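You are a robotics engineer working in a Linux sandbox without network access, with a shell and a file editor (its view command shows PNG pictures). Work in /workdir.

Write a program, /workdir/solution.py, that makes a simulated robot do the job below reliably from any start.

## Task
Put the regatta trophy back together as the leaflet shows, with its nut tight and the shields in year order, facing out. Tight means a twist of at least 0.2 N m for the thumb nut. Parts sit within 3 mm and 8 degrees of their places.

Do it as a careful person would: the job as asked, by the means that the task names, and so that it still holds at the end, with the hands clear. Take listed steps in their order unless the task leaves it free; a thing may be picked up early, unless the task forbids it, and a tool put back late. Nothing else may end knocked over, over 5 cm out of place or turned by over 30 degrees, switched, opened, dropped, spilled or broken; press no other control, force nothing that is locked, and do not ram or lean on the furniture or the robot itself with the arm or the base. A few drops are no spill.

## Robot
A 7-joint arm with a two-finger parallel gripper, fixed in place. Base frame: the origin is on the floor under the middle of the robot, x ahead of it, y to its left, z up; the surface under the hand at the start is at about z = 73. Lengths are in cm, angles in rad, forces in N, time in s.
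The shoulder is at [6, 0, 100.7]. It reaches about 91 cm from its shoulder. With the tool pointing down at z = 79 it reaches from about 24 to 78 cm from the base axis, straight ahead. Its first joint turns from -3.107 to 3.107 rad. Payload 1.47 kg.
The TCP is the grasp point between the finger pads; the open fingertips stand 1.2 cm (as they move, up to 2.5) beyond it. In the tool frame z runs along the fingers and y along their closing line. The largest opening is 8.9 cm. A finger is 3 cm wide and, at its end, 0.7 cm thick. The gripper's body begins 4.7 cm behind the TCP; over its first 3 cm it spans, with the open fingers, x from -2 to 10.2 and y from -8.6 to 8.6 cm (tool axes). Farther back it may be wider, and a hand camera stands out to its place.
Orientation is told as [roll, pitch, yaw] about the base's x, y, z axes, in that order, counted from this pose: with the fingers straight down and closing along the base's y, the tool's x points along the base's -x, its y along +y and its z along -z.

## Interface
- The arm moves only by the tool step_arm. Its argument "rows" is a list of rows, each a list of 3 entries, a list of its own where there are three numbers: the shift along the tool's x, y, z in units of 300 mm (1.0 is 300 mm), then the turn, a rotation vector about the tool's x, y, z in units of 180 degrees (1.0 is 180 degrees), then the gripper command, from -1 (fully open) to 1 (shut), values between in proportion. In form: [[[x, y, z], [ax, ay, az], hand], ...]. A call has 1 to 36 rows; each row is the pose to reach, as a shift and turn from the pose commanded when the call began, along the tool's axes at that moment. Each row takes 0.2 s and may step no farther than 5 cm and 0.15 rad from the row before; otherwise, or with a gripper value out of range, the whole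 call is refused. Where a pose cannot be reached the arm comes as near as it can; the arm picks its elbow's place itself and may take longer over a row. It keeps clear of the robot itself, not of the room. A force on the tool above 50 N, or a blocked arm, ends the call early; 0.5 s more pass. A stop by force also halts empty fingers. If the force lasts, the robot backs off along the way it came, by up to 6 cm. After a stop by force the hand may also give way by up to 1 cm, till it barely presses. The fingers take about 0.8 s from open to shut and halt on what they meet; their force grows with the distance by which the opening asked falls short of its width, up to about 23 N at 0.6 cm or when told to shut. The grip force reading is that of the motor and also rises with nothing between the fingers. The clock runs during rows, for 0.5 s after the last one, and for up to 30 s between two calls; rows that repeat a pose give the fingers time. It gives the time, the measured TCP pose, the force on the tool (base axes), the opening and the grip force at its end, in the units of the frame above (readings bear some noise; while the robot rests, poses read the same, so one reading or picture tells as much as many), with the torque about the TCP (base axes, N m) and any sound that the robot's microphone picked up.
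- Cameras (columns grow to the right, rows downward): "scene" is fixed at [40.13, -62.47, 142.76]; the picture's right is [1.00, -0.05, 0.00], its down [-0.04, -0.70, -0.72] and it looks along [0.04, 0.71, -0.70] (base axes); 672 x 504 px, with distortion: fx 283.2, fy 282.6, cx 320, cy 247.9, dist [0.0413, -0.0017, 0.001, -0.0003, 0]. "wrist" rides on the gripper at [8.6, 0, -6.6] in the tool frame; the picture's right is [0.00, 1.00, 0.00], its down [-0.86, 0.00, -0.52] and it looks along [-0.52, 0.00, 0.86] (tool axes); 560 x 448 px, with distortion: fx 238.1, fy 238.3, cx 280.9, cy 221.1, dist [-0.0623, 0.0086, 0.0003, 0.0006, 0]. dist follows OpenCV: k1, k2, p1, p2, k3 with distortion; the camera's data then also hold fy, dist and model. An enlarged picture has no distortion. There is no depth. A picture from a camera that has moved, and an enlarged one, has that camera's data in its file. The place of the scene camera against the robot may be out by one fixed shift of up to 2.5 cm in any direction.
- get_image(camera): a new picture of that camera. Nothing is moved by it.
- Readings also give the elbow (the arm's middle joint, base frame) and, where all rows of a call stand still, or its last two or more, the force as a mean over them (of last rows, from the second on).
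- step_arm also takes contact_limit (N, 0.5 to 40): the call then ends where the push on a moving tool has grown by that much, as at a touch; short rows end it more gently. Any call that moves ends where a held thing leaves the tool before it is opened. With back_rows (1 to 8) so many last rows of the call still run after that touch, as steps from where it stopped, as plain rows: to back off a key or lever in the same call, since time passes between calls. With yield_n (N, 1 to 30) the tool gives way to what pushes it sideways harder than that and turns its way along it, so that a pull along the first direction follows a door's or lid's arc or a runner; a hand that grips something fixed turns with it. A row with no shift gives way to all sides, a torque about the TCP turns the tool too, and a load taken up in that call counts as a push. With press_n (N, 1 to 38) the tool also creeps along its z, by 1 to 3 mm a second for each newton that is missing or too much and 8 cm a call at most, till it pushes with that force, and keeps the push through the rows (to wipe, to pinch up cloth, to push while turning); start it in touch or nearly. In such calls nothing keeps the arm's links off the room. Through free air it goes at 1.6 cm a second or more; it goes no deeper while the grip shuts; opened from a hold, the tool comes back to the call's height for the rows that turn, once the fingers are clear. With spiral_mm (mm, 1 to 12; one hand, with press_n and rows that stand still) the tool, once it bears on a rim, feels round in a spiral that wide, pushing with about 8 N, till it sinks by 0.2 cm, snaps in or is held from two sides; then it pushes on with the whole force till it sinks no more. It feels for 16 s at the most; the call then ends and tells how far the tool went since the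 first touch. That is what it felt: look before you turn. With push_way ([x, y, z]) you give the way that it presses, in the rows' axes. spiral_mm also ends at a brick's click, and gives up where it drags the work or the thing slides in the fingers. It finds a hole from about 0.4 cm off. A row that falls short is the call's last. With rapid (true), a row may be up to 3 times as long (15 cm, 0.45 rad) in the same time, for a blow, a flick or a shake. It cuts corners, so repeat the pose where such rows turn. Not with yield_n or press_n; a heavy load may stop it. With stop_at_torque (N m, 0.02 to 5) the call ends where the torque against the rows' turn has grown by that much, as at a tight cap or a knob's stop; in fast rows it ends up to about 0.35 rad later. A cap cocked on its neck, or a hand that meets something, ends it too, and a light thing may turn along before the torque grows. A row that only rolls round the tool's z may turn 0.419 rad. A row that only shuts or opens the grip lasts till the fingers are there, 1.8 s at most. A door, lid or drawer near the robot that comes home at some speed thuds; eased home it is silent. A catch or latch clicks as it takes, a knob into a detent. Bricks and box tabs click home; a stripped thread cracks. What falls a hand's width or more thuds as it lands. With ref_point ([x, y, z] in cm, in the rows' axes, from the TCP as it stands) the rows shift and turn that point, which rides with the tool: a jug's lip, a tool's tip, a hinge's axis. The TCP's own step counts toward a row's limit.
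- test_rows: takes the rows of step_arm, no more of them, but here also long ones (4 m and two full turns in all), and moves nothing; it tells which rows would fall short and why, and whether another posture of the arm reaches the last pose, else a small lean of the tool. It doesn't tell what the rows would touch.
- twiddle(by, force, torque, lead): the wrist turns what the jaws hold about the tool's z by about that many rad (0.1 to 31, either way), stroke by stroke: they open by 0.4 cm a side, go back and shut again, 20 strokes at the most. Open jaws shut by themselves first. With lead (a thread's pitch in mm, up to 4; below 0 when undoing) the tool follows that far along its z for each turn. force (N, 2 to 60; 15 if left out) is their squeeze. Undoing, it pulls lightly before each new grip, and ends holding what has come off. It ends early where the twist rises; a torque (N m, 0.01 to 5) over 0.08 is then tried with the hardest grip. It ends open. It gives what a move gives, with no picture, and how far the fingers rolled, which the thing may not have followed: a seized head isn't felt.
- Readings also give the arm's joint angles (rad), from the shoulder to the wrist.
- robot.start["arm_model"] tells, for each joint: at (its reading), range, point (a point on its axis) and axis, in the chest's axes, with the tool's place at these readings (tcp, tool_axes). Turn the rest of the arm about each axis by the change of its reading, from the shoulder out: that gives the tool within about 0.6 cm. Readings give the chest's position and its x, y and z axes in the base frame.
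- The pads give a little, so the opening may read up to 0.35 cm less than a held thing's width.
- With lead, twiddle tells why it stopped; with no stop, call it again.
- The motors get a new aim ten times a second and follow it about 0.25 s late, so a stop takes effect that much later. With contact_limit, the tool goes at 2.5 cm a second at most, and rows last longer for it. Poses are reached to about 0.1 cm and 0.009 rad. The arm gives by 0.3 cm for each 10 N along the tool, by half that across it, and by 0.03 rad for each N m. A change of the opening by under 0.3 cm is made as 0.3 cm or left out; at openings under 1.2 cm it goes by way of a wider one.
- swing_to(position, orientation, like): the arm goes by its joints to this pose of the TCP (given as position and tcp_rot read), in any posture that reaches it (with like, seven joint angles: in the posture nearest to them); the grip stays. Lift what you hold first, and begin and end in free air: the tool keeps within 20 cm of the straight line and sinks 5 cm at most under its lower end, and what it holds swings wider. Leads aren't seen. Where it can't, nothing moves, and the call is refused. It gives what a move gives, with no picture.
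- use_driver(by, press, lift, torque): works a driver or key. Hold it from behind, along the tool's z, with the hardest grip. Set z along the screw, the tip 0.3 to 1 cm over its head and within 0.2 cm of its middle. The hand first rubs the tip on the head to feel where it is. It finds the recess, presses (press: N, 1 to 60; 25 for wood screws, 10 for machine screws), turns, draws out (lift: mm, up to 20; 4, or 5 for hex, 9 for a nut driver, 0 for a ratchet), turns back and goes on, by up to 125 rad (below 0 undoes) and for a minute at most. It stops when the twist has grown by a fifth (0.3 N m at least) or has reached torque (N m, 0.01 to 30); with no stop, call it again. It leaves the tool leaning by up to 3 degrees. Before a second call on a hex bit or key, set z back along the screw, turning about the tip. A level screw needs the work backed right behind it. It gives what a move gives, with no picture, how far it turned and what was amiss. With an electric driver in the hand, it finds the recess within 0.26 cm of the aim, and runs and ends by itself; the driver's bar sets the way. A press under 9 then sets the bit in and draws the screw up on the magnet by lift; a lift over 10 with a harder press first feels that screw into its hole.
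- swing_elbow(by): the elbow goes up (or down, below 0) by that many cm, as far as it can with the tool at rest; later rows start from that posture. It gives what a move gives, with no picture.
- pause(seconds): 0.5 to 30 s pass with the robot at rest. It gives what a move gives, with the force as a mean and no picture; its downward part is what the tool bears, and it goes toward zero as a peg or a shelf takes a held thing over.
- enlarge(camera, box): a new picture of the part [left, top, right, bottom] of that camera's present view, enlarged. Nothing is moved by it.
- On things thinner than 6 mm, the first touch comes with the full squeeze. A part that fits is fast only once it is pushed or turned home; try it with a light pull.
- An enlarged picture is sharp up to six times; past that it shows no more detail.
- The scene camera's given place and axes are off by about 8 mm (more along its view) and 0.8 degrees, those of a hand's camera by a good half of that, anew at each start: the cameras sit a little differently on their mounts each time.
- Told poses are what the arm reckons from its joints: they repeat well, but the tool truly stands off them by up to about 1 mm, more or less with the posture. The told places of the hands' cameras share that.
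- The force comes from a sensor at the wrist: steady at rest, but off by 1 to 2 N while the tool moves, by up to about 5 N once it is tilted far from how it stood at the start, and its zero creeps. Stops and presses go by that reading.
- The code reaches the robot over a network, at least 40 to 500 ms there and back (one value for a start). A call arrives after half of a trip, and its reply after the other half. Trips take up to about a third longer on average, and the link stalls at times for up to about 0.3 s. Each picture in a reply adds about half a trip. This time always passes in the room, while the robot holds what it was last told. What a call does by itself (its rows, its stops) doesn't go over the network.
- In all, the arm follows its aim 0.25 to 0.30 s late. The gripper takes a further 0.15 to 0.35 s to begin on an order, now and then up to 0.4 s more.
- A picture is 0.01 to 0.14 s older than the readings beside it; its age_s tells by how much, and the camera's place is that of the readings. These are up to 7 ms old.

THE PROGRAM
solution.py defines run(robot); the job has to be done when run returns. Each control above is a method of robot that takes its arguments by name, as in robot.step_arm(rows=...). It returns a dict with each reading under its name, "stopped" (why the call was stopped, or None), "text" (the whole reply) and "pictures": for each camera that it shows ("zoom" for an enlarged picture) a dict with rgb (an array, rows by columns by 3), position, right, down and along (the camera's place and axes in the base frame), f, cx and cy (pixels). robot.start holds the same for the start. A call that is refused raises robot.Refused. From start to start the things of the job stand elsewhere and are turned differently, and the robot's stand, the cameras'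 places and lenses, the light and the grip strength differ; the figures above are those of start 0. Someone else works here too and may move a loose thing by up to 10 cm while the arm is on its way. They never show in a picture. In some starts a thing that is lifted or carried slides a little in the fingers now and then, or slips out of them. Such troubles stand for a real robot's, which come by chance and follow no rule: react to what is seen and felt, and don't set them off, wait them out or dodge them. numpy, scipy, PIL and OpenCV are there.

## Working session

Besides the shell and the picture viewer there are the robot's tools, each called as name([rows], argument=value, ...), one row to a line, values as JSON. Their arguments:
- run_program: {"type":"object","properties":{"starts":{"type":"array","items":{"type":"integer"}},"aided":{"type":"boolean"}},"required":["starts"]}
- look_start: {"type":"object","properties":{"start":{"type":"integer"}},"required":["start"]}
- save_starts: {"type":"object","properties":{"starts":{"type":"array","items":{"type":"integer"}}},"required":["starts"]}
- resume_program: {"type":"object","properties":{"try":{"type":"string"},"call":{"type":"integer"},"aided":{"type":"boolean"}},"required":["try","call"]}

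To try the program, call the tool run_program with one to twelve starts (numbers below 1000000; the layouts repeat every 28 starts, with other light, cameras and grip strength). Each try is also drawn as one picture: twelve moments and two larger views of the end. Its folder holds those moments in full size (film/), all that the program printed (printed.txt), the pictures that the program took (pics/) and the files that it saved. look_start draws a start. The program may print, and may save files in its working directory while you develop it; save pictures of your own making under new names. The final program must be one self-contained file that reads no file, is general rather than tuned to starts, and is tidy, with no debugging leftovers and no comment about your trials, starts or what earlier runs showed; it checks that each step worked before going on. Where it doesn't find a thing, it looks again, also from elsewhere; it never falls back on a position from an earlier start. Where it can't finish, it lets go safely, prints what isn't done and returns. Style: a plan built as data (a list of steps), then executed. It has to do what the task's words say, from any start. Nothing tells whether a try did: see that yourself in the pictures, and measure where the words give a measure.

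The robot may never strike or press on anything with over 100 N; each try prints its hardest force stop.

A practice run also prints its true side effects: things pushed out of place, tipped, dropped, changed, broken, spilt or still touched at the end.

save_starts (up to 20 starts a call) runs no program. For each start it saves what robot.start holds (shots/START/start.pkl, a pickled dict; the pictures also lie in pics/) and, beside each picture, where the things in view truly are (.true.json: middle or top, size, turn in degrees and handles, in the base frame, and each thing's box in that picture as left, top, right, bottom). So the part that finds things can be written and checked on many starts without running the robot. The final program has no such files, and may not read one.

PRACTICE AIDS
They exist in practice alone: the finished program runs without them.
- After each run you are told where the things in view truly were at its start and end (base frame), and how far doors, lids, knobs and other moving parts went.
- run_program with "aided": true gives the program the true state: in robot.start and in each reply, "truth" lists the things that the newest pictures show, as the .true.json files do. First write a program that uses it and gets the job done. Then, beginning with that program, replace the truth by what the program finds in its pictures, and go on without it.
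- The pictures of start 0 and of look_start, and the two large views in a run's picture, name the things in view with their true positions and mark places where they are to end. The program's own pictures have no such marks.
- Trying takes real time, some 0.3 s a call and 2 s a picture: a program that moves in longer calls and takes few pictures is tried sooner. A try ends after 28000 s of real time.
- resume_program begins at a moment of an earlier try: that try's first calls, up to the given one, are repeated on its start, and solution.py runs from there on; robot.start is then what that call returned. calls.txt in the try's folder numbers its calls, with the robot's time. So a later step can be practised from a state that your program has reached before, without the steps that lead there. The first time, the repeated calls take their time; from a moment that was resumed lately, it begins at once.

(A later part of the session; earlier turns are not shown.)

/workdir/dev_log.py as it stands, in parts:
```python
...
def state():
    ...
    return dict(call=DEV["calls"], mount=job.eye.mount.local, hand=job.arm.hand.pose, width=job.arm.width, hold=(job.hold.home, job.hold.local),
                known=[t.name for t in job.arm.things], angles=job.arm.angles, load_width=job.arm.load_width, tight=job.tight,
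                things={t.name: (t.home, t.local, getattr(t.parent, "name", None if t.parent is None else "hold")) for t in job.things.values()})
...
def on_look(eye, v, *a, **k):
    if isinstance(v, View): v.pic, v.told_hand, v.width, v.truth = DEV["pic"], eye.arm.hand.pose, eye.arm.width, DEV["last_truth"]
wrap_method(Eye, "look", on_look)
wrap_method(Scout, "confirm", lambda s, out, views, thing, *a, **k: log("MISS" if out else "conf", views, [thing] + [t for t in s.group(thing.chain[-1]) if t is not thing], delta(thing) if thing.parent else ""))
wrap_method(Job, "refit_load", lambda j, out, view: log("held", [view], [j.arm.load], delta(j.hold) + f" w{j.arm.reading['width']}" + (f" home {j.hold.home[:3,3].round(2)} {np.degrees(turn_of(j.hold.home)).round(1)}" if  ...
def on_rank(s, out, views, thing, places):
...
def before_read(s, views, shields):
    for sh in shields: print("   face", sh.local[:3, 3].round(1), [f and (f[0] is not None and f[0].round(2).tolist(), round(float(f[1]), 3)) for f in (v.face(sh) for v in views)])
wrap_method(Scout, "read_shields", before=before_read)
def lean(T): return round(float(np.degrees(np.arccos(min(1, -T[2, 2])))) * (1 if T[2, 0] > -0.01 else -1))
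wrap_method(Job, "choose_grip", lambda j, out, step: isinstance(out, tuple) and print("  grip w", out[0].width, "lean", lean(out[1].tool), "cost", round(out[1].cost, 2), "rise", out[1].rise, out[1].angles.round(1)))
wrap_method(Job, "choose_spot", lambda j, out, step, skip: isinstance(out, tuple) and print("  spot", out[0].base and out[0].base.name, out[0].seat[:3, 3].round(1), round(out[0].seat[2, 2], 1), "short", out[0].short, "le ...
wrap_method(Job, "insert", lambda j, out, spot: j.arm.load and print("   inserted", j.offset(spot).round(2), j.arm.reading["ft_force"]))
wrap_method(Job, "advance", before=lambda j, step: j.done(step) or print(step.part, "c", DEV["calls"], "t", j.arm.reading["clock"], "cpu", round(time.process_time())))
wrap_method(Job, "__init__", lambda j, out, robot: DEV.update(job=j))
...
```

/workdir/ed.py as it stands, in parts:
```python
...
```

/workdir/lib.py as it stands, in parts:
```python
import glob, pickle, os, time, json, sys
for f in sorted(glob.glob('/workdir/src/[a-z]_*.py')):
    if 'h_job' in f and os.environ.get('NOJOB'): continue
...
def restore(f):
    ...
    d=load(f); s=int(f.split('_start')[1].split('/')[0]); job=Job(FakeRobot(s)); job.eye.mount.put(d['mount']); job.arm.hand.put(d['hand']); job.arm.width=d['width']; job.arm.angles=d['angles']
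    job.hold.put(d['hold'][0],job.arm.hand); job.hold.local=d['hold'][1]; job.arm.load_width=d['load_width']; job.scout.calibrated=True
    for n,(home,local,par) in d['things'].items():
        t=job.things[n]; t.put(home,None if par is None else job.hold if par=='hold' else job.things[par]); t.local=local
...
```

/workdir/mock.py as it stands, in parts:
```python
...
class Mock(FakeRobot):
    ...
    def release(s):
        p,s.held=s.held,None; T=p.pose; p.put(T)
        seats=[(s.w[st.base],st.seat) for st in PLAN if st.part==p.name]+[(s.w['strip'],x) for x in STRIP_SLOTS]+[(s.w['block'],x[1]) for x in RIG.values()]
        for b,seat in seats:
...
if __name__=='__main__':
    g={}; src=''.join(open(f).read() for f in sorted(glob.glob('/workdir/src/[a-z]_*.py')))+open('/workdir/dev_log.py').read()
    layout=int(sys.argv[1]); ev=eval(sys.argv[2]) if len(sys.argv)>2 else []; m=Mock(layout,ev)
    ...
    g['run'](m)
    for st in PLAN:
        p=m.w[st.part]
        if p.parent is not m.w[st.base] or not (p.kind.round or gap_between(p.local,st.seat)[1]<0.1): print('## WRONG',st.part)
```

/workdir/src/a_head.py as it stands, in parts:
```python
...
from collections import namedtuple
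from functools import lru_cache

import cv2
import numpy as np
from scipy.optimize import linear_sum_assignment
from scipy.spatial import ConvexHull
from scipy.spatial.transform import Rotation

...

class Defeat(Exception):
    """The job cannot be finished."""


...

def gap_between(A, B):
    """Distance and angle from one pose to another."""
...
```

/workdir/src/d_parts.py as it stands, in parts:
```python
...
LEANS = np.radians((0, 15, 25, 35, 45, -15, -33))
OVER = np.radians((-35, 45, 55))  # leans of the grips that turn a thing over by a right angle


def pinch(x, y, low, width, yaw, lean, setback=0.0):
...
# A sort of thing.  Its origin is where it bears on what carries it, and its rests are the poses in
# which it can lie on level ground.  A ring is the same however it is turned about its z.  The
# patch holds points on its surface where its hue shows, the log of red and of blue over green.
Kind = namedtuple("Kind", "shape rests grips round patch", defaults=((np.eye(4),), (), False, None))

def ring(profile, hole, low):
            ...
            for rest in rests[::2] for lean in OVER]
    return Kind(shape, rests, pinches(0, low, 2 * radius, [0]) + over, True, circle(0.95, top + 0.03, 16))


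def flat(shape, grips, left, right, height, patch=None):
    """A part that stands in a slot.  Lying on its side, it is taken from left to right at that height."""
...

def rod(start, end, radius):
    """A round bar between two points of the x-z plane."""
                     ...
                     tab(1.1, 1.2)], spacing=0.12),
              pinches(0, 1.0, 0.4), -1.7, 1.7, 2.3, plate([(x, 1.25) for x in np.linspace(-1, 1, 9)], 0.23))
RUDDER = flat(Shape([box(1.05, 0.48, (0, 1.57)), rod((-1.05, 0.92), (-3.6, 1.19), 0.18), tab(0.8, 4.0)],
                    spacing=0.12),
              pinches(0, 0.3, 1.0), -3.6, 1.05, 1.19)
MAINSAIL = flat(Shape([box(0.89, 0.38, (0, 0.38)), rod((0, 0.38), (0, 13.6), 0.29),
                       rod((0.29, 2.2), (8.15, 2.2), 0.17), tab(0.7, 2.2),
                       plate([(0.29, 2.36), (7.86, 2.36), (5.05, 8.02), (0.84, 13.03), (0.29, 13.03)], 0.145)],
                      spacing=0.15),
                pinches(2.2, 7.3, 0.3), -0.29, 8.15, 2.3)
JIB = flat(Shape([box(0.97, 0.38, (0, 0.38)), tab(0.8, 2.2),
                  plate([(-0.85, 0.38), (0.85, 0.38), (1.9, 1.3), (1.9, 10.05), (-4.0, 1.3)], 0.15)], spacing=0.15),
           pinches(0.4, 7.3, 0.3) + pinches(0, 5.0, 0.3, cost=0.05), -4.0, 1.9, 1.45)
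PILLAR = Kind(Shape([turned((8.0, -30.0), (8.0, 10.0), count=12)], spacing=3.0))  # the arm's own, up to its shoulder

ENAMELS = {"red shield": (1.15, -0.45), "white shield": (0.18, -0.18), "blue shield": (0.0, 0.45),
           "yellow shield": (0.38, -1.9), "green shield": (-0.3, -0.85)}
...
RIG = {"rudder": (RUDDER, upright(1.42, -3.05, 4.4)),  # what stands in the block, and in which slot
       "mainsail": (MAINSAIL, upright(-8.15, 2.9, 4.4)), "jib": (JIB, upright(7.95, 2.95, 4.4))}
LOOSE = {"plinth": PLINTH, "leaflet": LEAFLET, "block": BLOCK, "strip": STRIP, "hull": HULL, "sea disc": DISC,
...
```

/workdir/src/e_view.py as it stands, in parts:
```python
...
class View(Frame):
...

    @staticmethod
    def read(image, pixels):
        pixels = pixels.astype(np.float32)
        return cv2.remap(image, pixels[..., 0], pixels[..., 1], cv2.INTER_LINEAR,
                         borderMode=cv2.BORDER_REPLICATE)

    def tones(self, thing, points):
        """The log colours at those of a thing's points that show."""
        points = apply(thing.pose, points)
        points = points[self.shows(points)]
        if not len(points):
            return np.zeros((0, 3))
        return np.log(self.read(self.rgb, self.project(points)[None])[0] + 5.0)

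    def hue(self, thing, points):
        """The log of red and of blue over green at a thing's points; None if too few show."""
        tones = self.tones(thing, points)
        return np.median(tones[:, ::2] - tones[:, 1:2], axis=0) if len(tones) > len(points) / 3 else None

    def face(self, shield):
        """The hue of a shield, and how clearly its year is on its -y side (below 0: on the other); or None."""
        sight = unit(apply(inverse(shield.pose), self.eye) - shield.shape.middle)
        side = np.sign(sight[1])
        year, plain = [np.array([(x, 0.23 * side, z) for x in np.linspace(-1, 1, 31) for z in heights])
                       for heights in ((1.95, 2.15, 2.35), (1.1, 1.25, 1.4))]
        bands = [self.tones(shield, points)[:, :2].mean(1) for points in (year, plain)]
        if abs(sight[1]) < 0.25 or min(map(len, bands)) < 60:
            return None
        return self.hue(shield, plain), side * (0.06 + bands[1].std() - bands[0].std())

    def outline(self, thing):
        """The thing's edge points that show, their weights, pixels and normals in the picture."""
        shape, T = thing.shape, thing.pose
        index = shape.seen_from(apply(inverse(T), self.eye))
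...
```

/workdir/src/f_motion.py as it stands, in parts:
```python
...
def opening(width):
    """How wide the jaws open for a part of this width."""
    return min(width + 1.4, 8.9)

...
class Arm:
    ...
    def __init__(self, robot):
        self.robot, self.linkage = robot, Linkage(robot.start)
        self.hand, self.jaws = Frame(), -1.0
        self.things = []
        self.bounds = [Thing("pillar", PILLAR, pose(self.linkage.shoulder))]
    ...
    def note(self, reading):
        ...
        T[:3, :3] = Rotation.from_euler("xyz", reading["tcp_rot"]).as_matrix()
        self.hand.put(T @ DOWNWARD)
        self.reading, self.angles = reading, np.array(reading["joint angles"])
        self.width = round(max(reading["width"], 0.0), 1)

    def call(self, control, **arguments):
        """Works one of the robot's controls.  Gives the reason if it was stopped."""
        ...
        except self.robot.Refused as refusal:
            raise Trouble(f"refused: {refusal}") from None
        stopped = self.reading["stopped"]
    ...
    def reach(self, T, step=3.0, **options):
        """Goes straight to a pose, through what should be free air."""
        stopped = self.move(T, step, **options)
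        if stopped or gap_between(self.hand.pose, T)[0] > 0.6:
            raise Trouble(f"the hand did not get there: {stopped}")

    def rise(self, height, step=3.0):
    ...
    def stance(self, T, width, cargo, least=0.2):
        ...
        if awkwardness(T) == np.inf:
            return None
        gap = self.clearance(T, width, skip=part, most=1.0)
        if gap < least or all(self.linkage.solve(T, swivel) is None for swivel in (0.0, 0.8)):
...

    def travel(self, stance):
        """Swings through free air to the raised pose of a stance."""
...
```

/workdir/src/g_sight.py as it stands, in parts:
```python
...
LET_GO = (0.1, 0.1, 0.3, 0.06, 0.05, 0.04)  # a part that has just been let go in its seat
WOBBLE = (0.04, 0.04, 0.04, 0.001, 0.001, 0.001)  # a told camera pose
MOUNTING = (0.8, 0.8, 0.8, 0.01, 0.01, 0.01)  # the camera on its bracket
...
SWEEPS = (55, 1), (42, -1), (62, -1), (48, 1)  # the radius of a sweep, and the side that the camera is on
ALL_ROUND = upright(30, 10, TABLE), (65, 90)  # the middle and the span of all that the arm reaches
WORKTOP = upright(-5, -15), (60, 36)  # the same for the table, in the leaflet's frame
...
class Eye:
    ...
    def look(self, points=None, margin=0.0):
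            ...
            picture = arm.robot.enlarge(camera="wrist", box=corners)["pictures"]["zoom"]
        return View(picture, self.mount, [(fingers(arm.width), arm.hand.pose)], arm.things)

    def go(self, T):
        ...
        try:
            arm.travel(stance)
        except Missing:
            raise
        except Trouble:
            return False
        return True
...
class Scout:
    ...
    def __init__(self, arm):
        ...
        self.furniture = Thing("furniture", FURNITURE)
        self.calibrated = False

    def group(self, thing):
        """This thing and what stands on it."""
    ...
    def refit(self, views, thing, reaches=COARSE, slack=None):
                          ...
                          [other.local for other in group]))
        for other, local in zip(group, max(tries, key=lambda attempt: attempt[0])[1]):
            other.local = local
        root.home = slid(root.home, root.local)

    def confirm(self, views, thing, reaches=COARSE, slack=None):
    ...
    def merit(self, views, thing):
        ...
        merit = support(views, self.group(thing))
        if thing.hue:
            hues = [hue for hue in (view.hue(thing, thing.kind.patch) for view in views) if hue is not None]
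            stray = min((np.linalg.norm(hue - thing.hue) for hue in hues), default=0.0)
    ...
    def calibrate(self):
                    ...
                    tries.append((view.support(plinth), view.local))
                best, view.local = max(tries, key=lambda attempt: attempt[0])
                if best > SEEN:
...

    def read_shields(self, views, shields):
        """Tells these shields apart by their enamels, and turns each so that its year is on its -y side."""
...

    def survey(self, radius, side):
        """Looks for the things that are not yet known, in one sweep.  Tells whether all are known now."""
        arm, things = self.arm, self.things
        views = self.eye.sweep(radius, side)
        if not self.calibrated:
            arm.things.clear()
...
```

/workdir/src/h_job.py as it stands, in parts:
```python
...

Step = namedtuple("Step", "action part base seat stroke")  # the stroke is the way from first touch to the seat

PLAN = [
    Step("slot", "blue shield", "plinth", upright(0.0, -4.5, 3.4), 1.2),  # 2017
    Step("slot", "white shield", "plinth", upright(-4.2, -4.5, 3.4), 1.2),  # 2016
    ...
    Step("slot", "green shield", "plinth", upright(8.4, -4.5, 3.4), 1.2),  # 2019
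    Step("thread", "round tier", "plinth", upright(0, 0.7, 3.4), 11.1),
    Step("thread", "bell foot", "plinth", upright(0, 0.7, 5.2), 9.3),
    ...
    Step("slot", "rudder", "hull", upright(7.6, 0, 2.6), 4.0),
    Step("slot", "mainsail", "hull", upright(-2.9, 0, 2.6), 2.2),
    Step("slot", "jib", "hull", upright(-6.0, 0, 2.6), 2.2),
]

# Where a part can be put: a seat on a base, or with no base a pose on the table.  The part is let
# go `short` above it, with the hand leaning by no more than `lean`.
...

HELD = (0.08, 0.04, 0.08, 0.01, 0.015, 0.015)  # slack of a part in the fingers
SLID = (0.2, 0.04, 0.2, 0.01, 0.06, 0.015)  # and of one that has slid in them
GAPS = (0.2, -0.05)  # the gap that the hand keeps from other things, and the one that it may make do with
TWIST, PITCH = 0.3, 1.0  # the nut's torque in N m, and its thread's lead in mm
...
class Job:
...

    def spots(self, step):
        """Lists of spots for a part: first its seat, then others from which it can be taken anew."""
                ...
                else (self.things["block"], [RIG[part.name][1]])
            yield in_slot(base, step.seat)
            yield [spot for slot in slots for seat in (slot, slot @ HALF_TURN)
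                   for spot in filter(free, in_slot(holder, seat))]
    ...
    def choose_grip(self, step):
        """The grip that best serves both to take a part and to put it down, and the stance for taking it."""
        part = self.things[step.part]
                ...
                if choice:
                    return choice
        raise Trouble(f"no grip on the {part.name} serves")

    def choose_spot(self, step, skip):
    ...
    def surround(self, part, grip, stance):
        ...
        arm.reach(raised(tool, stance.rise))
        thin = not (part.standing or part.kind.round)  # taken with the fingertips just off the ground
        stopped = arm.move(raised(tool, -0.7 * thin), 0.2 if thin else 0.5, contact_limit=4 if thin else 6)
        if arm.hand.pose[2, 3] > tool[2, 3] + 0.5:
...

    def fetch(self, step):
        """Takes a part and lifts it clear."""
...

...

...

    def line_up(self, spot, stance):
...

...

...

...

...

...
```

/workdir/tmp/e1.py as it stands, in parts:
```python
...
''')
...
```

```bash
cd /workdir && cat > tmp/edit1.py <<'E'
import sys; sys.path.insert(0,'/workdir')
from ed import sub
A,D,V,M,G='src/a_head.py','src/d_parts.py','src/e_view.py','src/f_motion.py','src/g_sight.py'
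sub(A,'''from functools import lru_cache
''','''from functools import lru_cache
from itertools import cycle, product
''')
sub(A,'''from scipy.spatial import ConvexHull
''','''from scipy.signal import detrend
from scipy.spatial import ConvexHull
''')
sub(A,'''class Defeat(Exception):''','''class Refusal(Trouble):
    """The robot would not do what it was told."""


class Defeat(Exception):''')
sub(A,'''def gap_between(A, B):''','''def highest(entries):
    """Of some tuples, the one that begins with the greatest number."""
    return max(entries, key=lambda entry: entry[0])


def gap_between(A, B):''')

# parts
sub(D,'''OVER = np.radians((-35, 45, 55))  # leans of the grips that turn a thing over by a right angle
''','''OVER = np.radians((-35, 45, 55))  # leans of the grips that turn a thing over by a right angle
THIN = 1.5  # a part that is narrower than this between the fingers shows the camera only its edge
''')
sub(D,'''# which it can lie on level ground.  A ring is the same however it is turned about its z.  The
# patch holds points on its surface where its hue shows, the log of red and of blue over green.
Kind = namedtuple("Kind", "shape rests grips round patch", defaults=((np.eye(4),), (), False, None))''',
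'''# which it can lie on level ground.  A round one is the same however it is turned about its z.
Kind = namedtuple("Kind", "shape rests grips round", defaults=((np.eye(4),), (), False))''')
sub(D,''' + over, True, circle(0.95, top + 0.03, 16))''',''' + over, True)''')
s=open(D).read(); a=s.index('def flat('); b=s.index('def rod(')
s=s[:a]+'''def flat(shape, grips, heights, others):
    """A part that stands in a slot, or lies on either side.

    Lying, it is taken by its edges: across it at one of the heights, to be stood up, or along one
    of the other lines (a height on its axis and an angle), to be laid down elsewhere.
    """
    hull = ConvexHull(shape.vertices)
    sides = np.diff(shape.vertices[hull.simplices], axis=1)
    areas = np.linalg.norm(np.cross(sides[:, 0], sides[:, 1]), axis=1)
    holds = [(height, np.pi * (lean < 0), lean) for height in heights for lean in OVER]
    holds += [(height, angle + yaw, lean) for height, angle in others for yaw in (0, np.pi) for lean in (0, 0.45)]
    rests, grips = [], list(grips)
    for side in (1, -1):
        *normal, offset = hull.equations[np.argmax(areas * (side * hull.equations[:, 1] > 0.9))]
        up = -np.array(normal)
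        ahead = unit(UP - up[2] * up)
        rest = pose((0, 0, -offset))
        rest[:3, :3] = ahead, np.cross(up, ahead), up
        rests.append(rest)
        for height, yaw, lean in holds:
            place = (*apply(rest, (0, 0, height))[:2], 0.06)
            setback = 1.45 * (abs(np.sin(lean)) - np.cos(lean))
            x, y, z = apply(inverse(pinch(*place, 0.0, yaw, lean, setback)) @ rest, shape.points).T
            between = y[(np.abs(x) < 1.5) & (z < fingertips(0.0))]
            width, middle = round(np.ptp(between), 1), (between.max() + between.min()) / 2
            tool = pinch(*place, width, yaw, lean, setback) @ pose((0, middle, 0))
            grips.append(Grip(inverse(rest) @ tool, width, 1.0 + 0.1 * (height != heights[0])))
    return Kind(shape, rests, grips)


'''+s[b:]
open(D,'w').write(s)
sub(D,'''pinches(0, 1.0, 0.4), -1.7, 1.7, 2.3, plate([(x, 1.25) for x in np.linspace(-1, 1, 9)], 0.23))''',
'''pinches(0, 1.0, 0.4), (2.6, 1.9), [(2.1, 0), (1.0, np.pi / 2)])''')
sub(D,'''pinches(0, 0.3, 1.0), -3.6, 1.05, 1.19)''','''pinches(0, 0.3, 1.0), (1.19,), [(1.19, 0), (-2.2, 0), (-1.2, np.pi / 2)])''')
sub(D,'''MAINSAIL = flat(Shape([box(0.89, 0.38, (0, 0.38)), rod((0, 0.38), (0, 13.6), 0.29),
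''','''MAINSAIL = flat(Shape([box(0.89, 0.38, (0, 0.38)), turned((0.29, 0.38), (0.29, 13.45), (0.1, 13.7), count=20),
''')
sub(D,'''pinches(2.2, 7.3, 0.3), -0.29, 8.15, 2.3)''','''pinches(2.2, 7.3, 0.3), (6.5, 2.3), [(6.5, 0), (-1.7, 0)])''')
sub(D,'''cost=0.05), -4.0, 1.9, 1.45)''','''cost=0.05), (1.45, 4.0), [(1.45, 0), (-1.7, 0)])''')
sub(D,'''ENAMELS = {"red''','''# A hue is the log of red and of blue over green.
ENAMELS = {"red''')
sub(D,'''       "mainsail": (MAINSAIL, upright(-8.15, 2.9, 4.4)), "jib": (JIB, upright(7.95, 2.95, 4.4))}''',
'''       "mainsail": (MAINSAIL, pose((-8.15, 2.9, 4.4), (0, 0.033, 0))), "jib": (JIB, upright(7.95, 2.95, 4.4))}''')

# view
s=open(V).read(); a=s.index('    def face('); b=s.index('    def outline(')
s=s[:a]+'''    def face(self, shield):
        """Of the shield's side that shows: how strongly it is lettered, its sign along y, and its hue; or None."""
        sight = unit(apply(inverse(shield.pose), self.eye) - shield.shape.middle)
        side = np.sign(sight[1])
        rows = np.array([[(x, 0.2 * side, z) for x in np.linspace(-1.1, 1.1, 31)] for z in np.arange(1.1, 3, 0.15)])
        hue, lines = self.hue(shield, np.vstack(rows[:3])), [self.tones(shield, row) for row in rows[2:]]
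        ripples = sorted(detrend(line[:, :2].mean(1)).std() for line in lines if len(line) > 24)
        return (ripples[-3], side, hue) if abs(sight[1]) > 0.2 and len(ripples) > 7 and hue is not None else None

'''+s[b:]
open(V,'w').write(s)
sub(V,'''"""The log of red and of blue over green at a thing's points; None if too few show."""''','''"""The hue at a thing's points; None if too few show."""''')

# motion
sub(M,'''    return min(width + 1.4, 8.9)''','''    return min(width + (1.4 if width < THIN else 1.0), 8.9)''')
sub(M,'''        self.hand, self.jaws = Frame(), -1.0
''','''        self.hand, self.bias, self.jaws = Frame(), np.eye(4), -1.0
''')
sub(M,'''        self.hand.put(T @ DOWNWARD)
''','''        self.hand.put(T @ DOWNWARD @ self.bias)
''')
sub(M,'''    def call(self, control''','''    def align(self, T):
        """Takes the hand to be at this pose, where the arm reckons a slightly different one."""
        self.bias = self.bias @ inverse(self.hand.pose) @ T
        self.hand.put(T)

    def call(self, control''')
sub(M,'''raise Trouble(f"refused: {refusal}") from None''','''raise Refusal(f"refused: {refusal}") from None''')
sub(M,'''        stopped = self.move(T, step, **options)
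        if stopped or''','''        stopped = self.move(T, step, **options)
        if not stopped and gap_between(self.hand.pose, T)[0] > 0.3:
            stopped = self.move(T, step, **options)
        if stopped or''')
s=open(M).read(); a=s.index('    def travel(')
s=s[:a]+'''    def swing(self, angles, T):
        """Goes to a posture, with the tool at T; in short, wary moves where the robot will not swing."""
        turn = Rotation.from_matrix((T @ DOWNWARD)[:3, :3]).as_euler("xyz")
        try:
            stopped = self.call("swing_to", position=list(T[:3, 3]), orientation=list(turn), like=list(angles))
        except Refusal:
            for between in np.linspace(self.angles, angles, 6)[1:-1]:
                self.reach(self.linkage.forward(between)[0], contact_limit=12)
            stopped = self.move(T, contact_limit=12)
        if stopped:
            raise Trouble(stopped)

    def travel(self, stance):
        """Goes through free air to the raised pose of a stance."""
        goal = raised(stance.tool, stance.rise)
        try:
            for angles in self.route(stance.angles)[:-1]:
                self.swing(angles, self.linkage.forward(angles)[0])
            self.swing(stance.angles, goal @ inverse(self.bias))
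            self.reach(goal)
        except Missing:
            raise
        except Trouble:
            self.refused.append(stance.angles)
            raise

'''
open(M,'w').write(s)

# sight
sub(G,'''        return View(picture, self.mount, [(fingers(arm.width), arm.hand.pose)], arm.things)
''','''        view = View(picture, self.mount, things=arm.things)
        arm.align(view.local @ inverse(self.on_tool))
        view.hand = [(fingers(arm.width), arm.hand.pose)]
        return view

    def centre(self):
        """Finds where the middle between the empty fingers lies for the camera."""
        arm = self.arm
        pads = Thing("pads", Kind(Shape(fingers(arm.width).corners[:2], spacing=0.15)), parent=arm.hand)
        view = self.look(pads.corners, 1.0)
        view.hand = view.things = ()
        fit([(view, pads)], {pads: ASIDE}, (0.3, 0.2, 0.15, 0.1) + FINE[1:])
        if view.support(pads) > 0.7:
            self.on_tool = pose((0, -pads.local[1, 3], 0)) @ self.on_tool
            arm.align(view.local @ inverse(self.on_tool))
''')
sub(G,'''WOBBLE = (''','''ASIDE = (0.1, 0.3, 0.1, 0.002, 0.002, 0.002)  # the fingers, as the camera sees them
WOBBLE = (''')
sub(G,'''ALL_ROUND =''','''SIDELONG = (0, -0.4), (0, -0.2), (np.pi, 0.9), (0.5, -0.4), (-0.5, -0.4), (np.pi, 0.7), (0, 0)  # turns and leans
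LETTERED = 0.08  # the least ripple of log brightness across a year
ALL_ROUND =''')
sub(G,'''        self.calibrated = False

''','''        self.calibrated, self.sweeps = False, cycle(SWEEPS)

''')
sub(G,'''        for other, local in zip(group, max(tries, key=lambda attempt: attempt[0])[1]):
            other.local = local
        root.home = slid(root.home, root.local)
''','''        for other, local in zip(group, highest(tries)[1]):
            other.local = local
        root.home = slid(root.home, root.local)
        if thing.parent and support(views, [thing]) < 0.75:
            self.retilt(views, thing, slacks[thing])

    @staticmethod
    def retilt(views, part, slack):
        """Fits a part in its seat anew from several tilts, as it may lean any way there."""
        tries = [(support(views, [part]) + 0.03, part.local)]
        for tilt in circle(0.035, 0, 6):
            part.local = part.home @ pose(turn=tilt)
            fit([(view, part) for view in views], {part: slack}, FINE)
            tries.append((support(views, [part]), part.local))
        part.local = highest(tries)[1]
''')
sub(G,'''        if thing.hue:
            hues = [hue for hue in (view.hue(thing, thing.kind.patch) for view in views) if hue is not None]''',
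'''        if thing.kind.round:
            top = circle(0.95, thing.shape.vertices[:, 2].max() + 0.03, 16)
            hues = [hue for hue in (view.hue(thing, top) for view in views) if hue is not None]''')
sub(G,'''best, view.local = max(tries, key=lambda attempt: attempt[0])''','''best, view.local = highest(tries)''')
s=open(G).read(); a=s.index('    def read_shields('); b=s.index('    def survey(')
s=s[:a]+'''    @staticmethod
    def read_shields(views, shields):
        """Turns each shield so that its year is on its -y side, and tells them apart by their enamels.

        Gives the number of years that show.
        """
        faces = [[face for face in (view.face(shield) for view in views) if face] for shield in shields]
        if not all(faces):
            return 0
        places, misfits, years = [], [], 0
        for shield, (ripple, side, hue) in zip(shields, map(highest, faces)):
            front = ripple > LETTERED
            places.append((shield.home @ (HALF_TURN if front == (side > 0) else np.eye(4)), shield.parent))
            misfits.append([np.square(hue - other.hue).sum() if front else 0.01 * (other is not shield)
                            for other in shields])
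            years += front
        for i, j in zip(*linear_sum_assignment(misfits)):
            shields[j].put(*places[i])
        return years

    def read_row(self, base):
        """Reads the shields that stand in a row on a base.  Tells whether enough of their years have shown."""
        views, row = [], np.vstack([shield.corners for shield in self.shields])
        for side in (1.57, -1.57):
            if any(self.eye.visit(row.mean(0), distance, yaw_of(base.pose) + side + turn, [lean])
                   for (turn, lean), distance in product(SIDELONG, (26, 33))):
                views.append(self.eye.look(row, 2.5))
                self.confirm(views[-1:], base)
                if self.read_shields(views, self.shields) >= len(self.shields) - 1:
                    return True
        return False

'''+s[b:]
open(G,'w').write(s)
sub(G,'''    def survey(self, radius, side):''','''    def survey(self):''')
sub(G,'''        views = self.eye.sweep(radius, side)
        if not self.calibrated:''','''        views = self.eye.sweep(*next(self.sweeps))
        if not self.calibrated:''')
E
python tmp/edit1.py && NOJOB=1 python -c "
from lib import *
for k in (SHIELD,RUDDER,MAINSAIL,JIB): print([ (g.width,g.cost) for g in k.grips if g.cost>=1][:20], len(k.grips))
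"
```

```text
[(np.float64(3.4), 1.0), (np.float64(3.4), 1.0), (np.float64(3.4), 1.0), (np.float64(3.4), 1.1), (np.float64(3.4), 1.1), (np.float64(3.4), 1.1), (np.float64(3.4), 1.1), (np.float64(3.4), 1.1), (np.float64(3.4), 1.1), (np.float64(3.4), 1.1), (np.float64(4.4), 1.1), (np.float64(4.4), 1.1), (np.float64(4.4), 1.1), (np.float64(4.4), 1.1), (np.float64(3.4), 1.0), (np.float64(3.4), 1.0), (np.float64(3.4), 1.0), (np.float64(3.4), 1.1), (np.float64(3.4), 1.1), (np.float64(3.4), 1.1)] 42
[(np.float64(4.7), 1.0), (np.float64(4.7), 1.0), (np.float64(4.7), 1.0), (np.float64(4.7), 1.0), (np.float64(4.7), 1.0), (np.float64(4.7), 1.0), (np.float64(4.7), 1.0), (np.float64(1.6), 1.1), (np.float64(1.6), 1.1), (np.float64(1.6), 1.1), (np.float64(1.8), 1.1), (np.float64(5.6), 1.1), (np.float64(5.6), 1.1), (np.float64(5.6), 1.1), (np.float64(5.6), 1.1), (np.float64(4.7), 1.0), (np.float64(4.7), 1.0), (np.float64(4.7), 1.0), (np.float64(4.7), 1.0), (np.float64(4.7), 1.0)] 44
[(np.float64(6.3), 1.0), (np.float64(6.2), 1.0), (np.float64(6.2), 1.0), (np.float64(8.4), 1.1), (np.float64(8.4), 1.1), (np.float64(8.4), 1.1), (np.float64(6.8), 1.0), (np.float64(6.4), 1.0), (np.float64(6.8), 1.0), (np.float64(6.1), 1.0), (np.float64(1.4), 1.1), (np.float64(1.4), 1.1), (np.float64(1.4), 1.1), (np.float64(1.4), 1.1), (np.float64(6.3), 1.0), (np.float64(6.2), 1.0), (np.float64(6.2), 1.0), (np.float64(8.4), 1.1), (np.float64(8.4), 1.1), (np.float64(8.4), 1.1)] 42
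[(np.float64(5.9), 1.0), (np.float64(5.9), 1.0), (np.float64(5.9), 1.0), (np.float64(4.4), 1.1), (np.float64(4.3), 1.1), (np.float64(4.3), 1.1), (np.float64(5.9), 1.0), (np.float64(5.9), 1.0), (np.float64(5.9), 1.0), (np.float64(5.9), 1.0), (np.float64(1.6), 1.1), (np.float64(1.6), 1.1), (np.float64(1.6), 1.1), (np.float64(1.8), 1.1), (np.float64(5.9), 1.0), (np.float64(5.9), 1.0), (np.float64(5.9), 1.0), (np.float64(4.4), 1.1), (np.float64(4.3), 1.1), (np.float64(4.3), 1.1)] 56
```

```bash
cd /workdir && cat > tmp/edit2.py <<'E'
import sys; sys.path.insert(0,'/workdir')
from ed import sub
M,G,J='src/f_motion.py','src/g_sight.py','src/h_job.py'
sub(M,'goal @ inverse(self.bias))','goal)')
sub(G,'''        for side in (1.57, -1.57):
            if any(self.eye.visit(row.mean(0), distance, yaw_of(base.pose) + side + turn, [lean])
                   for (turn, lean), distance in product(SIDELONG, (26, 33))):''',
'''        for first, side in product((0, 2, 4), (1.57, -1.57)):
            if any(self.eye.visit(row.mean(0), distance, yaw_of(base.pose) + side + turn, [lean])
                   for (turn, lean), distance in product(SIDELONG[first:], (26, 33))):''')
sub(J,'''Step = namedtuple("Step", "action part base seat stroke")  # the stroke is the way from first touch to the seat

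PLAN = [
''','''# A step puts a part in its seat on a base, or looks.  The stroke is the way from first touch to the seat.
Step = namedtuple("Step", "action part base seat stroke", defaults=(None,) * 4)

PLAN = [
    Step("survey"),
    Step("read", base="strip"),
''')
sub(J,'''    Step("thread", "round tier"''','''    Step("proofread", base="plinth"),
    Step("thread", "round tier"''')
sub(J,'''2.6), 2.2),
]
''','''2.6), 2.2),
    Step("review", base="plinth"),
]
MOUNTS = {step.part: step for step in PLAN if step.part}
''')
sub(J,'''HELD = (0.08, 0.04, 0.08, 0.01, 0.015, 0.015)  # slack of a part in the fingers
SLID = (0.2, 0.04, 0.2, 0.01, 0.06, 0.015)  # and of one that has slid in them
''','''HELD = (0.08, 0.04, 0.08, 0.01, 0.015, 0.015)  # slack of a part in the fingers
PINCHED = (0.06, 0.02, 0.06, 0.005, 0.008, 0.008)  # and of a thin one
''')
sub(J,'''            yield in_slot(base, step.seat)
''','''            yield [] if self.occupant(step) else in_slot(base, step.seat)
''')
sub(J,'''    def spots(self, step):''','''    def occupant(self, step):
        """The step of another part that stands in this step's slot; or None."""
        return next((MOUNTS[shield.name] for shield in self.scout.shields
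                     if shield.name != step.part and shield.parent is self.things[step.base]
                     and gap_between(shield.local, step.seat)[0] < 2), None)

    def spots(self, step):''')
sub(J,'''        """The grip that best serves both to take a part and to put it down, and the stance for taking it."""''',
'''        """The grip that best serves both to take a part and to put it down, and the stance for it; or None."""''')
sub(J,'''        raise Trouble(f"no grip on the {part.name} serves")
''','''        return None
''')
sub(J,'''        arm.travel(stance)
        scout.confirm([eye.look(), eye.look(part.corners, 2.5)], part)
''','''        arm.travel(stance)
        if grip.width < THIN:
            eye.centre()
        scout.confirm([eye.look(), eye.look(part.corners, 2.5)], part)
''')
sub(J,'''        thin = not (part.standing or part.kind.round)  # taken with the fingertips just off the ground
        stopped = arm.move(raised(tool, -0.7 * thin), 0.2 if thin else 0.5, contact_limit=4 if thin else 6)''',
'''        low = not (part.standing or part.kind.round)  # taken with the fingertips just off the ground
        stopped = arm.move(raised(tool, -0.7 * low), 0.2 if low else 0.5, contact_limit=4 if low else 6)''')
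s=open(J).read(); a=s.index('    def fetch('); b=s.index('    # ------------------------------------------------------------ putting')
s=s[:a]+'''    def drag(self, part):
        """Draws a part that no grip can get at toward free ground, under the shut fingertips."""
        arm, goal = self.arm, self.free_ground(part)[0]

        def room(way):
            return min(distance_between(other.shape, other.pose, part.shape, pose(way) @ part.pose, 6.0)
                       for other in arm.things if other is not part)

        back = apply(part.pose, part.shape.points.mean(0))
        ways = [way for way in circle(5.0, 0, 16) if min(room(way / 4), room(way)) > min(room(0 * way), 0.5)]
        for way in sorted(ways, key=lambda way: np.linalg.norm(back + way - goal) - 2 * room(way))[:4]:
            options = [(0.0, pinch(*back, 0.0, yaw, lean), None) for yaw in np.arange(8) * np.pi / 4 for lean in LEANS]
            options = [option for option in options
                       if arm.clearance(pose(way) @ option[1], 0.0, skip=part, most=1.0) > GAPS[0]]
            stance = arm.cheapest(options, 0.0, (part, pose((0, 0, 0))), GAPS[0])[1]
            if stance:
                arm.set_jaws(0.0)
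                arm.travel(stance)
                arm.move(raised(stance.tool, -1.0), 0.25, contact_limit=3)
                arm.move(pose(way) @ arm.hand.pose, 0.3, press_n=4, push_way=list(-arm.hand.pose[2, :3]))
                raise Missing(part, "had to be drawn into the open")
        raise Trouble(f"no grip on the {part.name} serves")

    def fetch(self, step):
        """Takes a part and lifts it clear."""
        arm, part = self.arm, self.things[step.part]
        choice = self.choose_grip(step)
        if not choice and part.parent:
            raise Trouble(f"no grip on the {part.name} serves")
        self.hints[part] = [(part.home, part.parent)] if part.parent else []
        grip, stance = choice or self.drag(part)
        self.surround(part, grip, stance)
        arm.load_width = grip.width
        arm.set_jaws(0.0)
        if not max(grip.width / 2, grip.width - 0.7) < arm.reading["width"] < grip.width + 0.4:
            raise Missing(part, "is not between the fingers")
        D = inverse(arm.hand.pose) @ part.pose @ grip.tool
        self.hold.put(pose((D[0, 3], 0, D[2, 3]), (0, turn_of(D)[1], 0)), arm.hand)
        part.put(inverse(grip.tool), self.hold)
        arm.load, arm.load_width, self.misses = part, arm.reading["width"], 0
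        arm.reach(raised(arm.hand.pose, stance.rise), 1.0)
        self.refit_load()

    def refit_load(self):
        """Finds how the part sits in the fingers; it may have slid down or turned in them."""
        part, hold, hand = self.arm.load, self.hold, self.arm.hand
        view, home, thin = self.eye.look(part.corners, 1.5), hold.home, self.arm.load_width < THIN

        def attempt(slide, turn):
            hold.put(pose(-slide * hand.pose[2, :3] * (1, 0, 1), (0, turn, 0)) @ home, hand)
            fit([(view, part)], {hold: PINCHED if thin else HELD}, FINE[1:] if thin else (0.2,) + FINE)
            return view.support(part, across=thin), hold.local, hold.local

        share, _, local = attempt(0.0, 0.0)
        tries = [(max(share + 0.25, 0.7), home, local)]
        if tries[0][0] < 1:
            turns = (0.0,) if thin and not self.misses else (0.0, -0.07, 0.07, -0.15, 0.15)
            tries += [attempt(slide, turn) for slide, turn in product(np.arange(0, 1.55, 0.15), turns)]
        _, hold.home, hold.local = highest(tries)

'''+s[b:]
a=s.index('    def line_up('); b=s.index('    def tighten(')
s=s[:a]+'''    def line_up(self, spot, stance):
        """Brings the held part over the mouth of a seat, by sight of both."""
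        arm, scout, part, base = self.arm, self.scout, self.arm.load, spot.base.chain[-1]
        scout.confirm([self.eye.look(base.corners, 1.0)], base)
        arm.reach(self.tool_over(spot, spot.short + stance.rise))
        arm.reach(self.tool_over(spot, spot.stroke + 1.5), 0.5, contact_limit=6)
        self.refit_load()
        scout.confirm([self.eye.look(part.corners, 3.5)], base, (0.25,) + FINE)
        if arm.clearance(self.tool_over(spot, spot.short), opening(arm.width), skip=part, most=1.0) < GAPS[1] - 0.15:
            raise Trouble(f"the {part.name} has slid too far for this stance")
        arm.reach(self.tool_over(spot, spot.stroke + 1.2), 0.25, contact_limit=6)

    def insert(self, spot):
        """Lowers the held part into its seat, feeling round for the way where it sticks."""
        arm, shift = self.arm, (0, 0)
        stopped = arm.move(self.tool_over(spot, spot.stroke - 0.5), 0.12, contact_limit=7)
        for spiral in (3, 3, 6):
            if not stopped:
                arm.move(self.tool_over(spot, spot.short, shift), 0.25, contact_limit=7)
            height = self.offset(spot)[2]
            if height < spot.short + 0.4:
                return
            caught = arm.call("step_arm", rows=[[[0, 0, 0], [0, 0, 0], 1.0]] * 3, press_n=6, spiral_mm=spiral,
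                              push_way=list(-arm.hand.pose[2, :3]))
            if caught and height - 0.15 < self.offset(spot)[2] < min(spot.stroke - 0.3, spot.short + 1.3):
                return  # it is home, and sits lower in the fingers than was thought
            stopped, shift = None, self.offset(spot)[:2]
        if self.offset(spot)[2] > spot.short + 0.4:
            raise Trouble(f"the {arm.load.name} does not go in")

'''+s[b:]
a=s.index('        slack = {part: LET_GO} if spot.base else None'); b=s.index('    def retighten(')
s=s[:a]+'''        slack = {part: LET_GO} if spot.base else None
        with suppress(Missing):
            scout.confirm([self.eye.look(part.corners, 2.5)], part, slack=slack)
            if not spot.base or self.sits(part, spot.seat):
                return
        part.put(spot.seat, spot.base)
        scout.confirm(self.eye.look_round(part.middle, 24, part.corners, 3.0), part, slack=slack)
        if spot.base and not self.sits(part, spot.seat):
            part.put(part.local, spot.base)

    def deliver(self, skip):
        """Puts the held part in its seat or, if it cannot go there as it is held, down for a new grip."""
        arm, part = self.arm, self.arm.load
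        step = MOUNTS[part.name]
        spot, stance = self.choose_spot(step, skip)
        self.hints[part] += [(raised(spot.seat, height), spot.base) for height in {0.0, spot.stroke / 2}]
        arm.travel(stance)
        try:
            if spot.base is None:
                self.refit_load()
                arm.move(self.tool_over(spot, -0.3), 0.25, contact_limit=3)
            elif step.action == "screw":
                self.line_up(spot, stance)
                arm.move(self.tool_over(spot, 0.0), 0.1, contact_limit=3)
                part.put(raised(spot.seat, self.offset(spot)[2]), spot.base)
                self.tighten(part)
            else:
                self.line_up(spot, stance)
                self.insert(spot)
        except Trouble as trouble:
            self.misses += not isinstance(trouble, Missing)
            raise
        self.leave(part, spot, stance.rise)

'''+s[b:]
a=s.index('    def persist(')
s=s[:a]+'''    def proofread(self, base):
        """Reads the shields on the trophy, and puts right those that are out of order or face inward."""
        steps = [MOUNTS[name] for name in ENAMELS]
        return all(map(self.mount, steps)) and self.scout.read_row(base) and all(map(self.done, steps))

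    def review(self, base):
        """Looks the whole trophy over, and puts back what has come out of its slot."""
        steps = [step for step in PLAN if step.action == "slot"]
        if not all(map(self.mount, steps)):
            return False
        whole = np.vstack([thing.corners for thing in self.scout.group(base)])
        views = self.eye.look_round(apply(base.pose, (0, 0, 12)), 38, whole, 1.0)
        self.scout.confirm(views, base)
        for part in (self.things[step.part] for step in steps):
            if support(views, [part]) < SEEN:
                self.scout.confirm(self.eye.look_round(part.middle, 28, part.corners, 3.0), part)
        return True

    # ------------------------------------------------------------ carrying out

    def mount(self, step):
        """Does what a part needs next on its way to its seat.  Tells whether it is there."""
        if self.done(step):
            return True
        if step.action == "screw" and self.things[step.part].parent is self.things[step.base]:
            self.retighten(step)
        else:
            if not self.arm.load:
                self.fetch(self.occupant(step) or step)
            self.deliver(int(self.misses >= 2))
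        return self.done(step)

    def attempt(self, step):
        """Has one go at a step.  Tells whether it is done."""
        while self.lost:
            self.scout.seek(self.lost[-1], self.hints.get(self.lost[-1], ()))
            self.lost.pop()
        if step.part:
            return self.mount(step)
        if step.action == "survey":
            return self.scout.survey()
        look = {"read": self.scout.read_row, "proofread": self.proofread, "review": self.review}[step.action]
        return look(self.things[step.base])

    def carry_out(self, step):
        """Works at a step till it is done; after a mishap, backs off and goes on from how things are."""
        shaken = False
        self.arm.refused.clear()
        for _ in range(ATTEMPTS):
            try:
                if shaken:
                    self.arm.retreat()
                shaken = False
                if self.attempt(step):
                    return
            except Trouble as trouble:
                print(f"{trouble}; trying again")
                shaken = True
                if isinstance(trouble, Missing) and trouble.thing not in self.lost:
                    self.lost.append(trouble.thing)
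        raise Defeat(f"too many attempts to {step.action} the {step.part or step.base or 'table'} have failed")

    def let_go(self):
        """Puts down what the hand holds, and takes the hand clear."""
        arm = self.arm
        for task in (arm.retreat, lambda: arm.load and self.deliver(1), self.lower_load, arm.retreat,
                     lambda: arm.rise(8)):
            try:
                task()
            except Trouble as trouble:
                print(trouble)

    def lower_load(self):
        """Lowers a held part till it touches something, and lets it stand there."""
        arm, part = self.arm, self.arm.load
        if part:
            arm.move(raised(arm.hand.pose, TABLE - part.corners[:, 2].min()), 0.5, contact_limit=4)
            part.put(part.pose)
            arm.load = None


def run(robot):
    job = Job(robot)
    try:
        for step in PLAN:
            job.carry_out(step)
    except Defeat as defeat:
        print(f"Stopping: {defeat}.")
        job.let_go()
    undone = [name for name, step in MOUNTS.items() if not job.done(step)]
    print(f"Not done: {', '.join(undone)}." if undone else "The trophy is together.")
'''
open(J,'w').write(s)
sub('src/a_head.py','from functools','from contextlib import suppress\nfrom functools')
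E
python tmp/edit2.py && sed -n '/def stance/,/def cheapest/p' src/f_motion.py
```

```text
    def stance(self, T, width, cargo, least=0.2):
        """How the hand can come straight down on T, and go up again, with and without a part; or None."""
        part, hold = cargo
        if awkwardness(T) == np.inf:
            return None
        gap = self.clearance(T, width, skip=part, most=1.0)
        if gap < least or all(self.linkage.solve(T, swivel) is None for swivel in (0.0, 0.8)):
            return None
        over = apply(T @ hold, part.shape.vertices)[:, 2].max() \
            - apply(T, fingers(round(width, 1)).vertices)[:, 2].min()
        hovers = []
        for rise in np.arange(1.5, 25, 1.5):
            gap = min(gap, self.clearance(raised(T, rise), width, skip=part, most=1.0))
            if gap < least:
                break
            room = self.clearance(raised(T, rise), width, cargo, most=2.0) if rise > max(over + 1.5, 4.0) else 0
            if room > 0.6:
                hovers.append((rise, awkwardness(T) + 2 * max(0.45 - gap, 0) + 0.5 * (room < 1.3)))
            if room > 1.3:
                break
        for rise, cost in reversed(hovers):
            found = self.posture(T, rise, width, part)
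            if found:
                return found._replace(cost=found.cost + cost)
        return None

    def cheapest(self, options, width, cargo, least):
```

```bash
cd /workdir && cat > tmp/edit3.py <<'E'
import sys; sys.path.insert(0,'/workdir')
from ed import sub
J='src/h_job.py'
s=open(J).read(); a=s.index('    def drag('); b=s.index('        self.surround(part, grip, stance)\n        arm.load_width')
s=s[:a]+'''    def drag(self, part):
        """Draws a lying part toward free ground, under the shut fingertips.  Tells whether it could try."""
        arm, goal, back = self.arm, self.free_ground(part)[0], apply(part.pose, part.shape.points.mean(0))

        def room(way):
            return min(distance_between(other.shape, other.pose, part.shape, pose(way) @ part.pose, 6.0)
                       for other in arm.things if other is not part)

        ways = [way for way in circle(5.0, 0, 16) if min(room(way / 4), room(way)) > min(room(0 * way), 0.5)]
        ways.sort(key=lambda way: np.linalg.norm(back + way - goal) - 2 * room(way))
        for lean, way, yaw in product(LEANS, ways[:4], np.arange(8) * np.pi / 4):
            T = pinch(*back, 0.0, yaw, lean)
            path = [pose(shift) @ T for shift in (6 * UP, 3 * UP, 0 * UP, way / 2, way, way + 6 * UP)]
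            if all(arm.clearance(point, 0.0, skip=part, most=1.0) > GAPS[0] for point in path):
                stance = arm.posture(T, 6.0, 0.0, part)
                if stance and arm.linkage.ease(arm.linkage.solve(path[4], stance.angles[2], stance.angles)) > 0.1:
                    arm.set_jaws(0.0)
                    arm.travel(stance)
                    arm.move(raised(T, -1.0), 0.25, contact_limit=3)
                    arm.move(pose(way) @ arm.hand.pose, 0.3, press_n=6, push_way=list(-arm.hand.pose[2, :3]))
                    arm.rise(6.0, 1.0)
                    return True
        return False

    def fetch(self, step):
        """Takes a part and lifts it clear."""
        arm, part = self.arm, self.things[step.part]
        self.hints[part] = [(part.home, part.parent)] if part.parent else []
        grip, stance = self.choose_grip(step)
        if not grip:
            if part.parent or not self.drag(part):
                raise Trouble(f"no grip on the {part.name} serves")
            raise Missing(part, "had to be drawn into the open")
'''+s[b:]
open(J,'w').write(s)
sub(J,'''                    return choice
        return None
''','''                    return choice
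        return None, None
''')
sub(J,'''and the stance for it; or None."""
        part = self.things[step.part]
        picks''','''and the stance for taking it."""
        part = self.things[step.part]
        picks''')
L='dev_log.py'
sub(L,'''    if isinstance(v, View): v.pic,''','''    if isinstance(v, View): DEV["view"] = v; v.pic,''')
sub(L,'''lambda j, out, view: log("held", [view],''','''lambda j, out: log("held", [DEV["view"]],''')
sub(L,'''[f and (f[0] is not None and f[0].round(2).tolist(), round(float(f[1]), 3)) for f in (v.face(sh) for v in views)])
wrap_method(Scout, "read_shields", before=before_read)''','''[f and (round(float(f[0]), 2), int(f[1]), f[2].round(2).tolist()) for f in (v.face(sh) for v in views)])
plain_read = Scout.read_shields
Scout.read_shields = lambda s, views, shields: (before_read(s, views, shields), plain_read(views, shields))[1]
wrap_method(Eye, "centre", lambda e, out: print("   centre", e.on_tool[:3, 3].round(2), "bias", e.arm.bias[:3, 3].round(2)))
wrap_method(Job, "drag", lambda j, out, part: print("  drag", part.name, out))''')
sub(L,'''isinstance(out, tuple) and print("  grip w"''','''isinstance(out, tuple) and out[0] and print("  grip w"''')
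sub(L,'''wrap_method(Job, "advance",''','''wrap_method(Job, "mount",''')
sub(L,'''known=[t.name''','''on_tool=job.eye.on_tool, known=[t.name''')
sub('lib.py',"job.scout.calibrated=True\n","job.scout.calibrated=True; job.eye.on_tool=d.get('on_tool',job.eye.on_tool)\n")
sub('mock.py',"    for st in PLAN:\n        p=m.w","    for st in MOUNTS.values():\n        p=m.w")
sub('mock.py',"for st in PLAN if st.part==p.name","for st in PLAN if st.part==p.name or 'shield' in p.name and 'shield' in (st.part or '')")
sub('t7.py',"for step in PLAN:","for step in MOUNTS.values():")
sub('t7.py',"grip,st=job.choose_grip(step); word=''","grip,st=job.choose_grip(step)\n            if not grip: raise Trouble()")
sub('t9.py',"for step in PLAN:","for step in MOUNTS.values():")
E
python tmp/edit3.py && ./build.sh dev_log.py && (time python mock.py 3 "[('drop','red shield',0),('drop','mainsail',1)]" > tmp/m3.txt 2>&1 & time python mock.py 10 "[('drop','rudder',0),('drop','jib',1)]" > tmp/m10.txt 2>&1; wait); grep -n "trying\|MISS\|Stop\|Not done\|together\|END\|##\|Traceback\|Error\|drag" tmp/m3.txt tmp/m10.txt | grep -v seated | cut -c1-200
```

```text
1825 solution.py
tmp/m3.txt:59:## dropped ('drop', 'red shield', 0) [46.697 20.193 73.2  ]
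tmp/m3.txt:61:the red shield has slipped out of the fingers; trying again
tmp/m3.txt:75:## put down red shield [ 8.  55.1 73.2] [-0.02 -1.   -0.  ] 0.0
tmp/m3.txt:98:the hand did not get there: None; trying again
tmp/m3.txt:100:the red shield can be put nowhere; trying again
tmp/m3.txt:102:the red shield can be put nowhere; trying again
tmp/m3.txt:104:the red shield can be put nowhere; trying again
tmp/m3.txt:106:the red shield can be put nowhere; trying again
tmp/m3.txt:108:the red shield can be put nowhere; trying again
tmp/m3.txt:110:the red shield can be put nowhere; trying again
tmp/m3.txt:111:Stopping: too many attempts to slot the red shield have failed.
tmp/m3.txt:113:## put down red shield [-161.9   25.5   77.1] [-0. -0.  1.] 2.9
tmp/m3.txt:114:Not done: red shield, yellow shield, green shield, round tier, bell foot, column, sea disc, hull, thumb nut, rudder, mainsail, jib.
tmp/m3.txt:121:END c 265 t 199 cpu 57
tmp/m3.txt:123:## WRONG red shield
tmp/m3.txt:124:## WRONG yellow shield
tmp/m3.txt:125:## WRONG green shield
tmp/m3.txt:126:## WRONG round tier
tmp/m3.txt:127:## WRONG bell foot
tmp/m3.txt:128:## WRONG column
tmp/m3.txt:129:## WRONG sea disc
tmp/m3.txt:130:## WRONG hull
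tmp/m3.txt:131:## WRONG thumb nut
tmp/m3.txt:132:## WRONG rudder
tmp/m3.txt:133:## WRONG mainsail
tmp/m3.txt:134:## WRONG jib
tmp/m10.txt:97:the round tier has shifted; trying again
tmp/m10.txt:102:  053_MISS_round c 245 [0.0] 
tmp/m10.txt:103:the round tier is not where it was; trying again
tmp/m10.txt:133:Stopping: the round tier is nowhere to be seen.
tmp/m10.txt:134:Not done: round tier, bell foot, column, sea disc, hull, thumb nut, rudder, mainsail, jib.
tmp/m10.txt:135:END c 413 t 341 cpu 67
tmp/m10.txt:137:## WRONG round tier
tmp/m10.txt:138:## WRONG bell foot
tmp/m10.txt:139:## WRONG column
tmp/m10.txt:140:## WRONG sea disc
tmp/m10.txt:141:## WRONG hull
tmp/m10.txt:142:## WRONG thumb nut
tmp/m10.txt:143:## WRONG rudder
tmp/m10.txt:144:## WRONG mainsail
tmp/m10.txt:145:## WRONG jib
real	0m57.491s
user	0m56.021s
sys	0m0.890s

real	1m7.261s
user	2m1.765s
sys	0m1.954s
```

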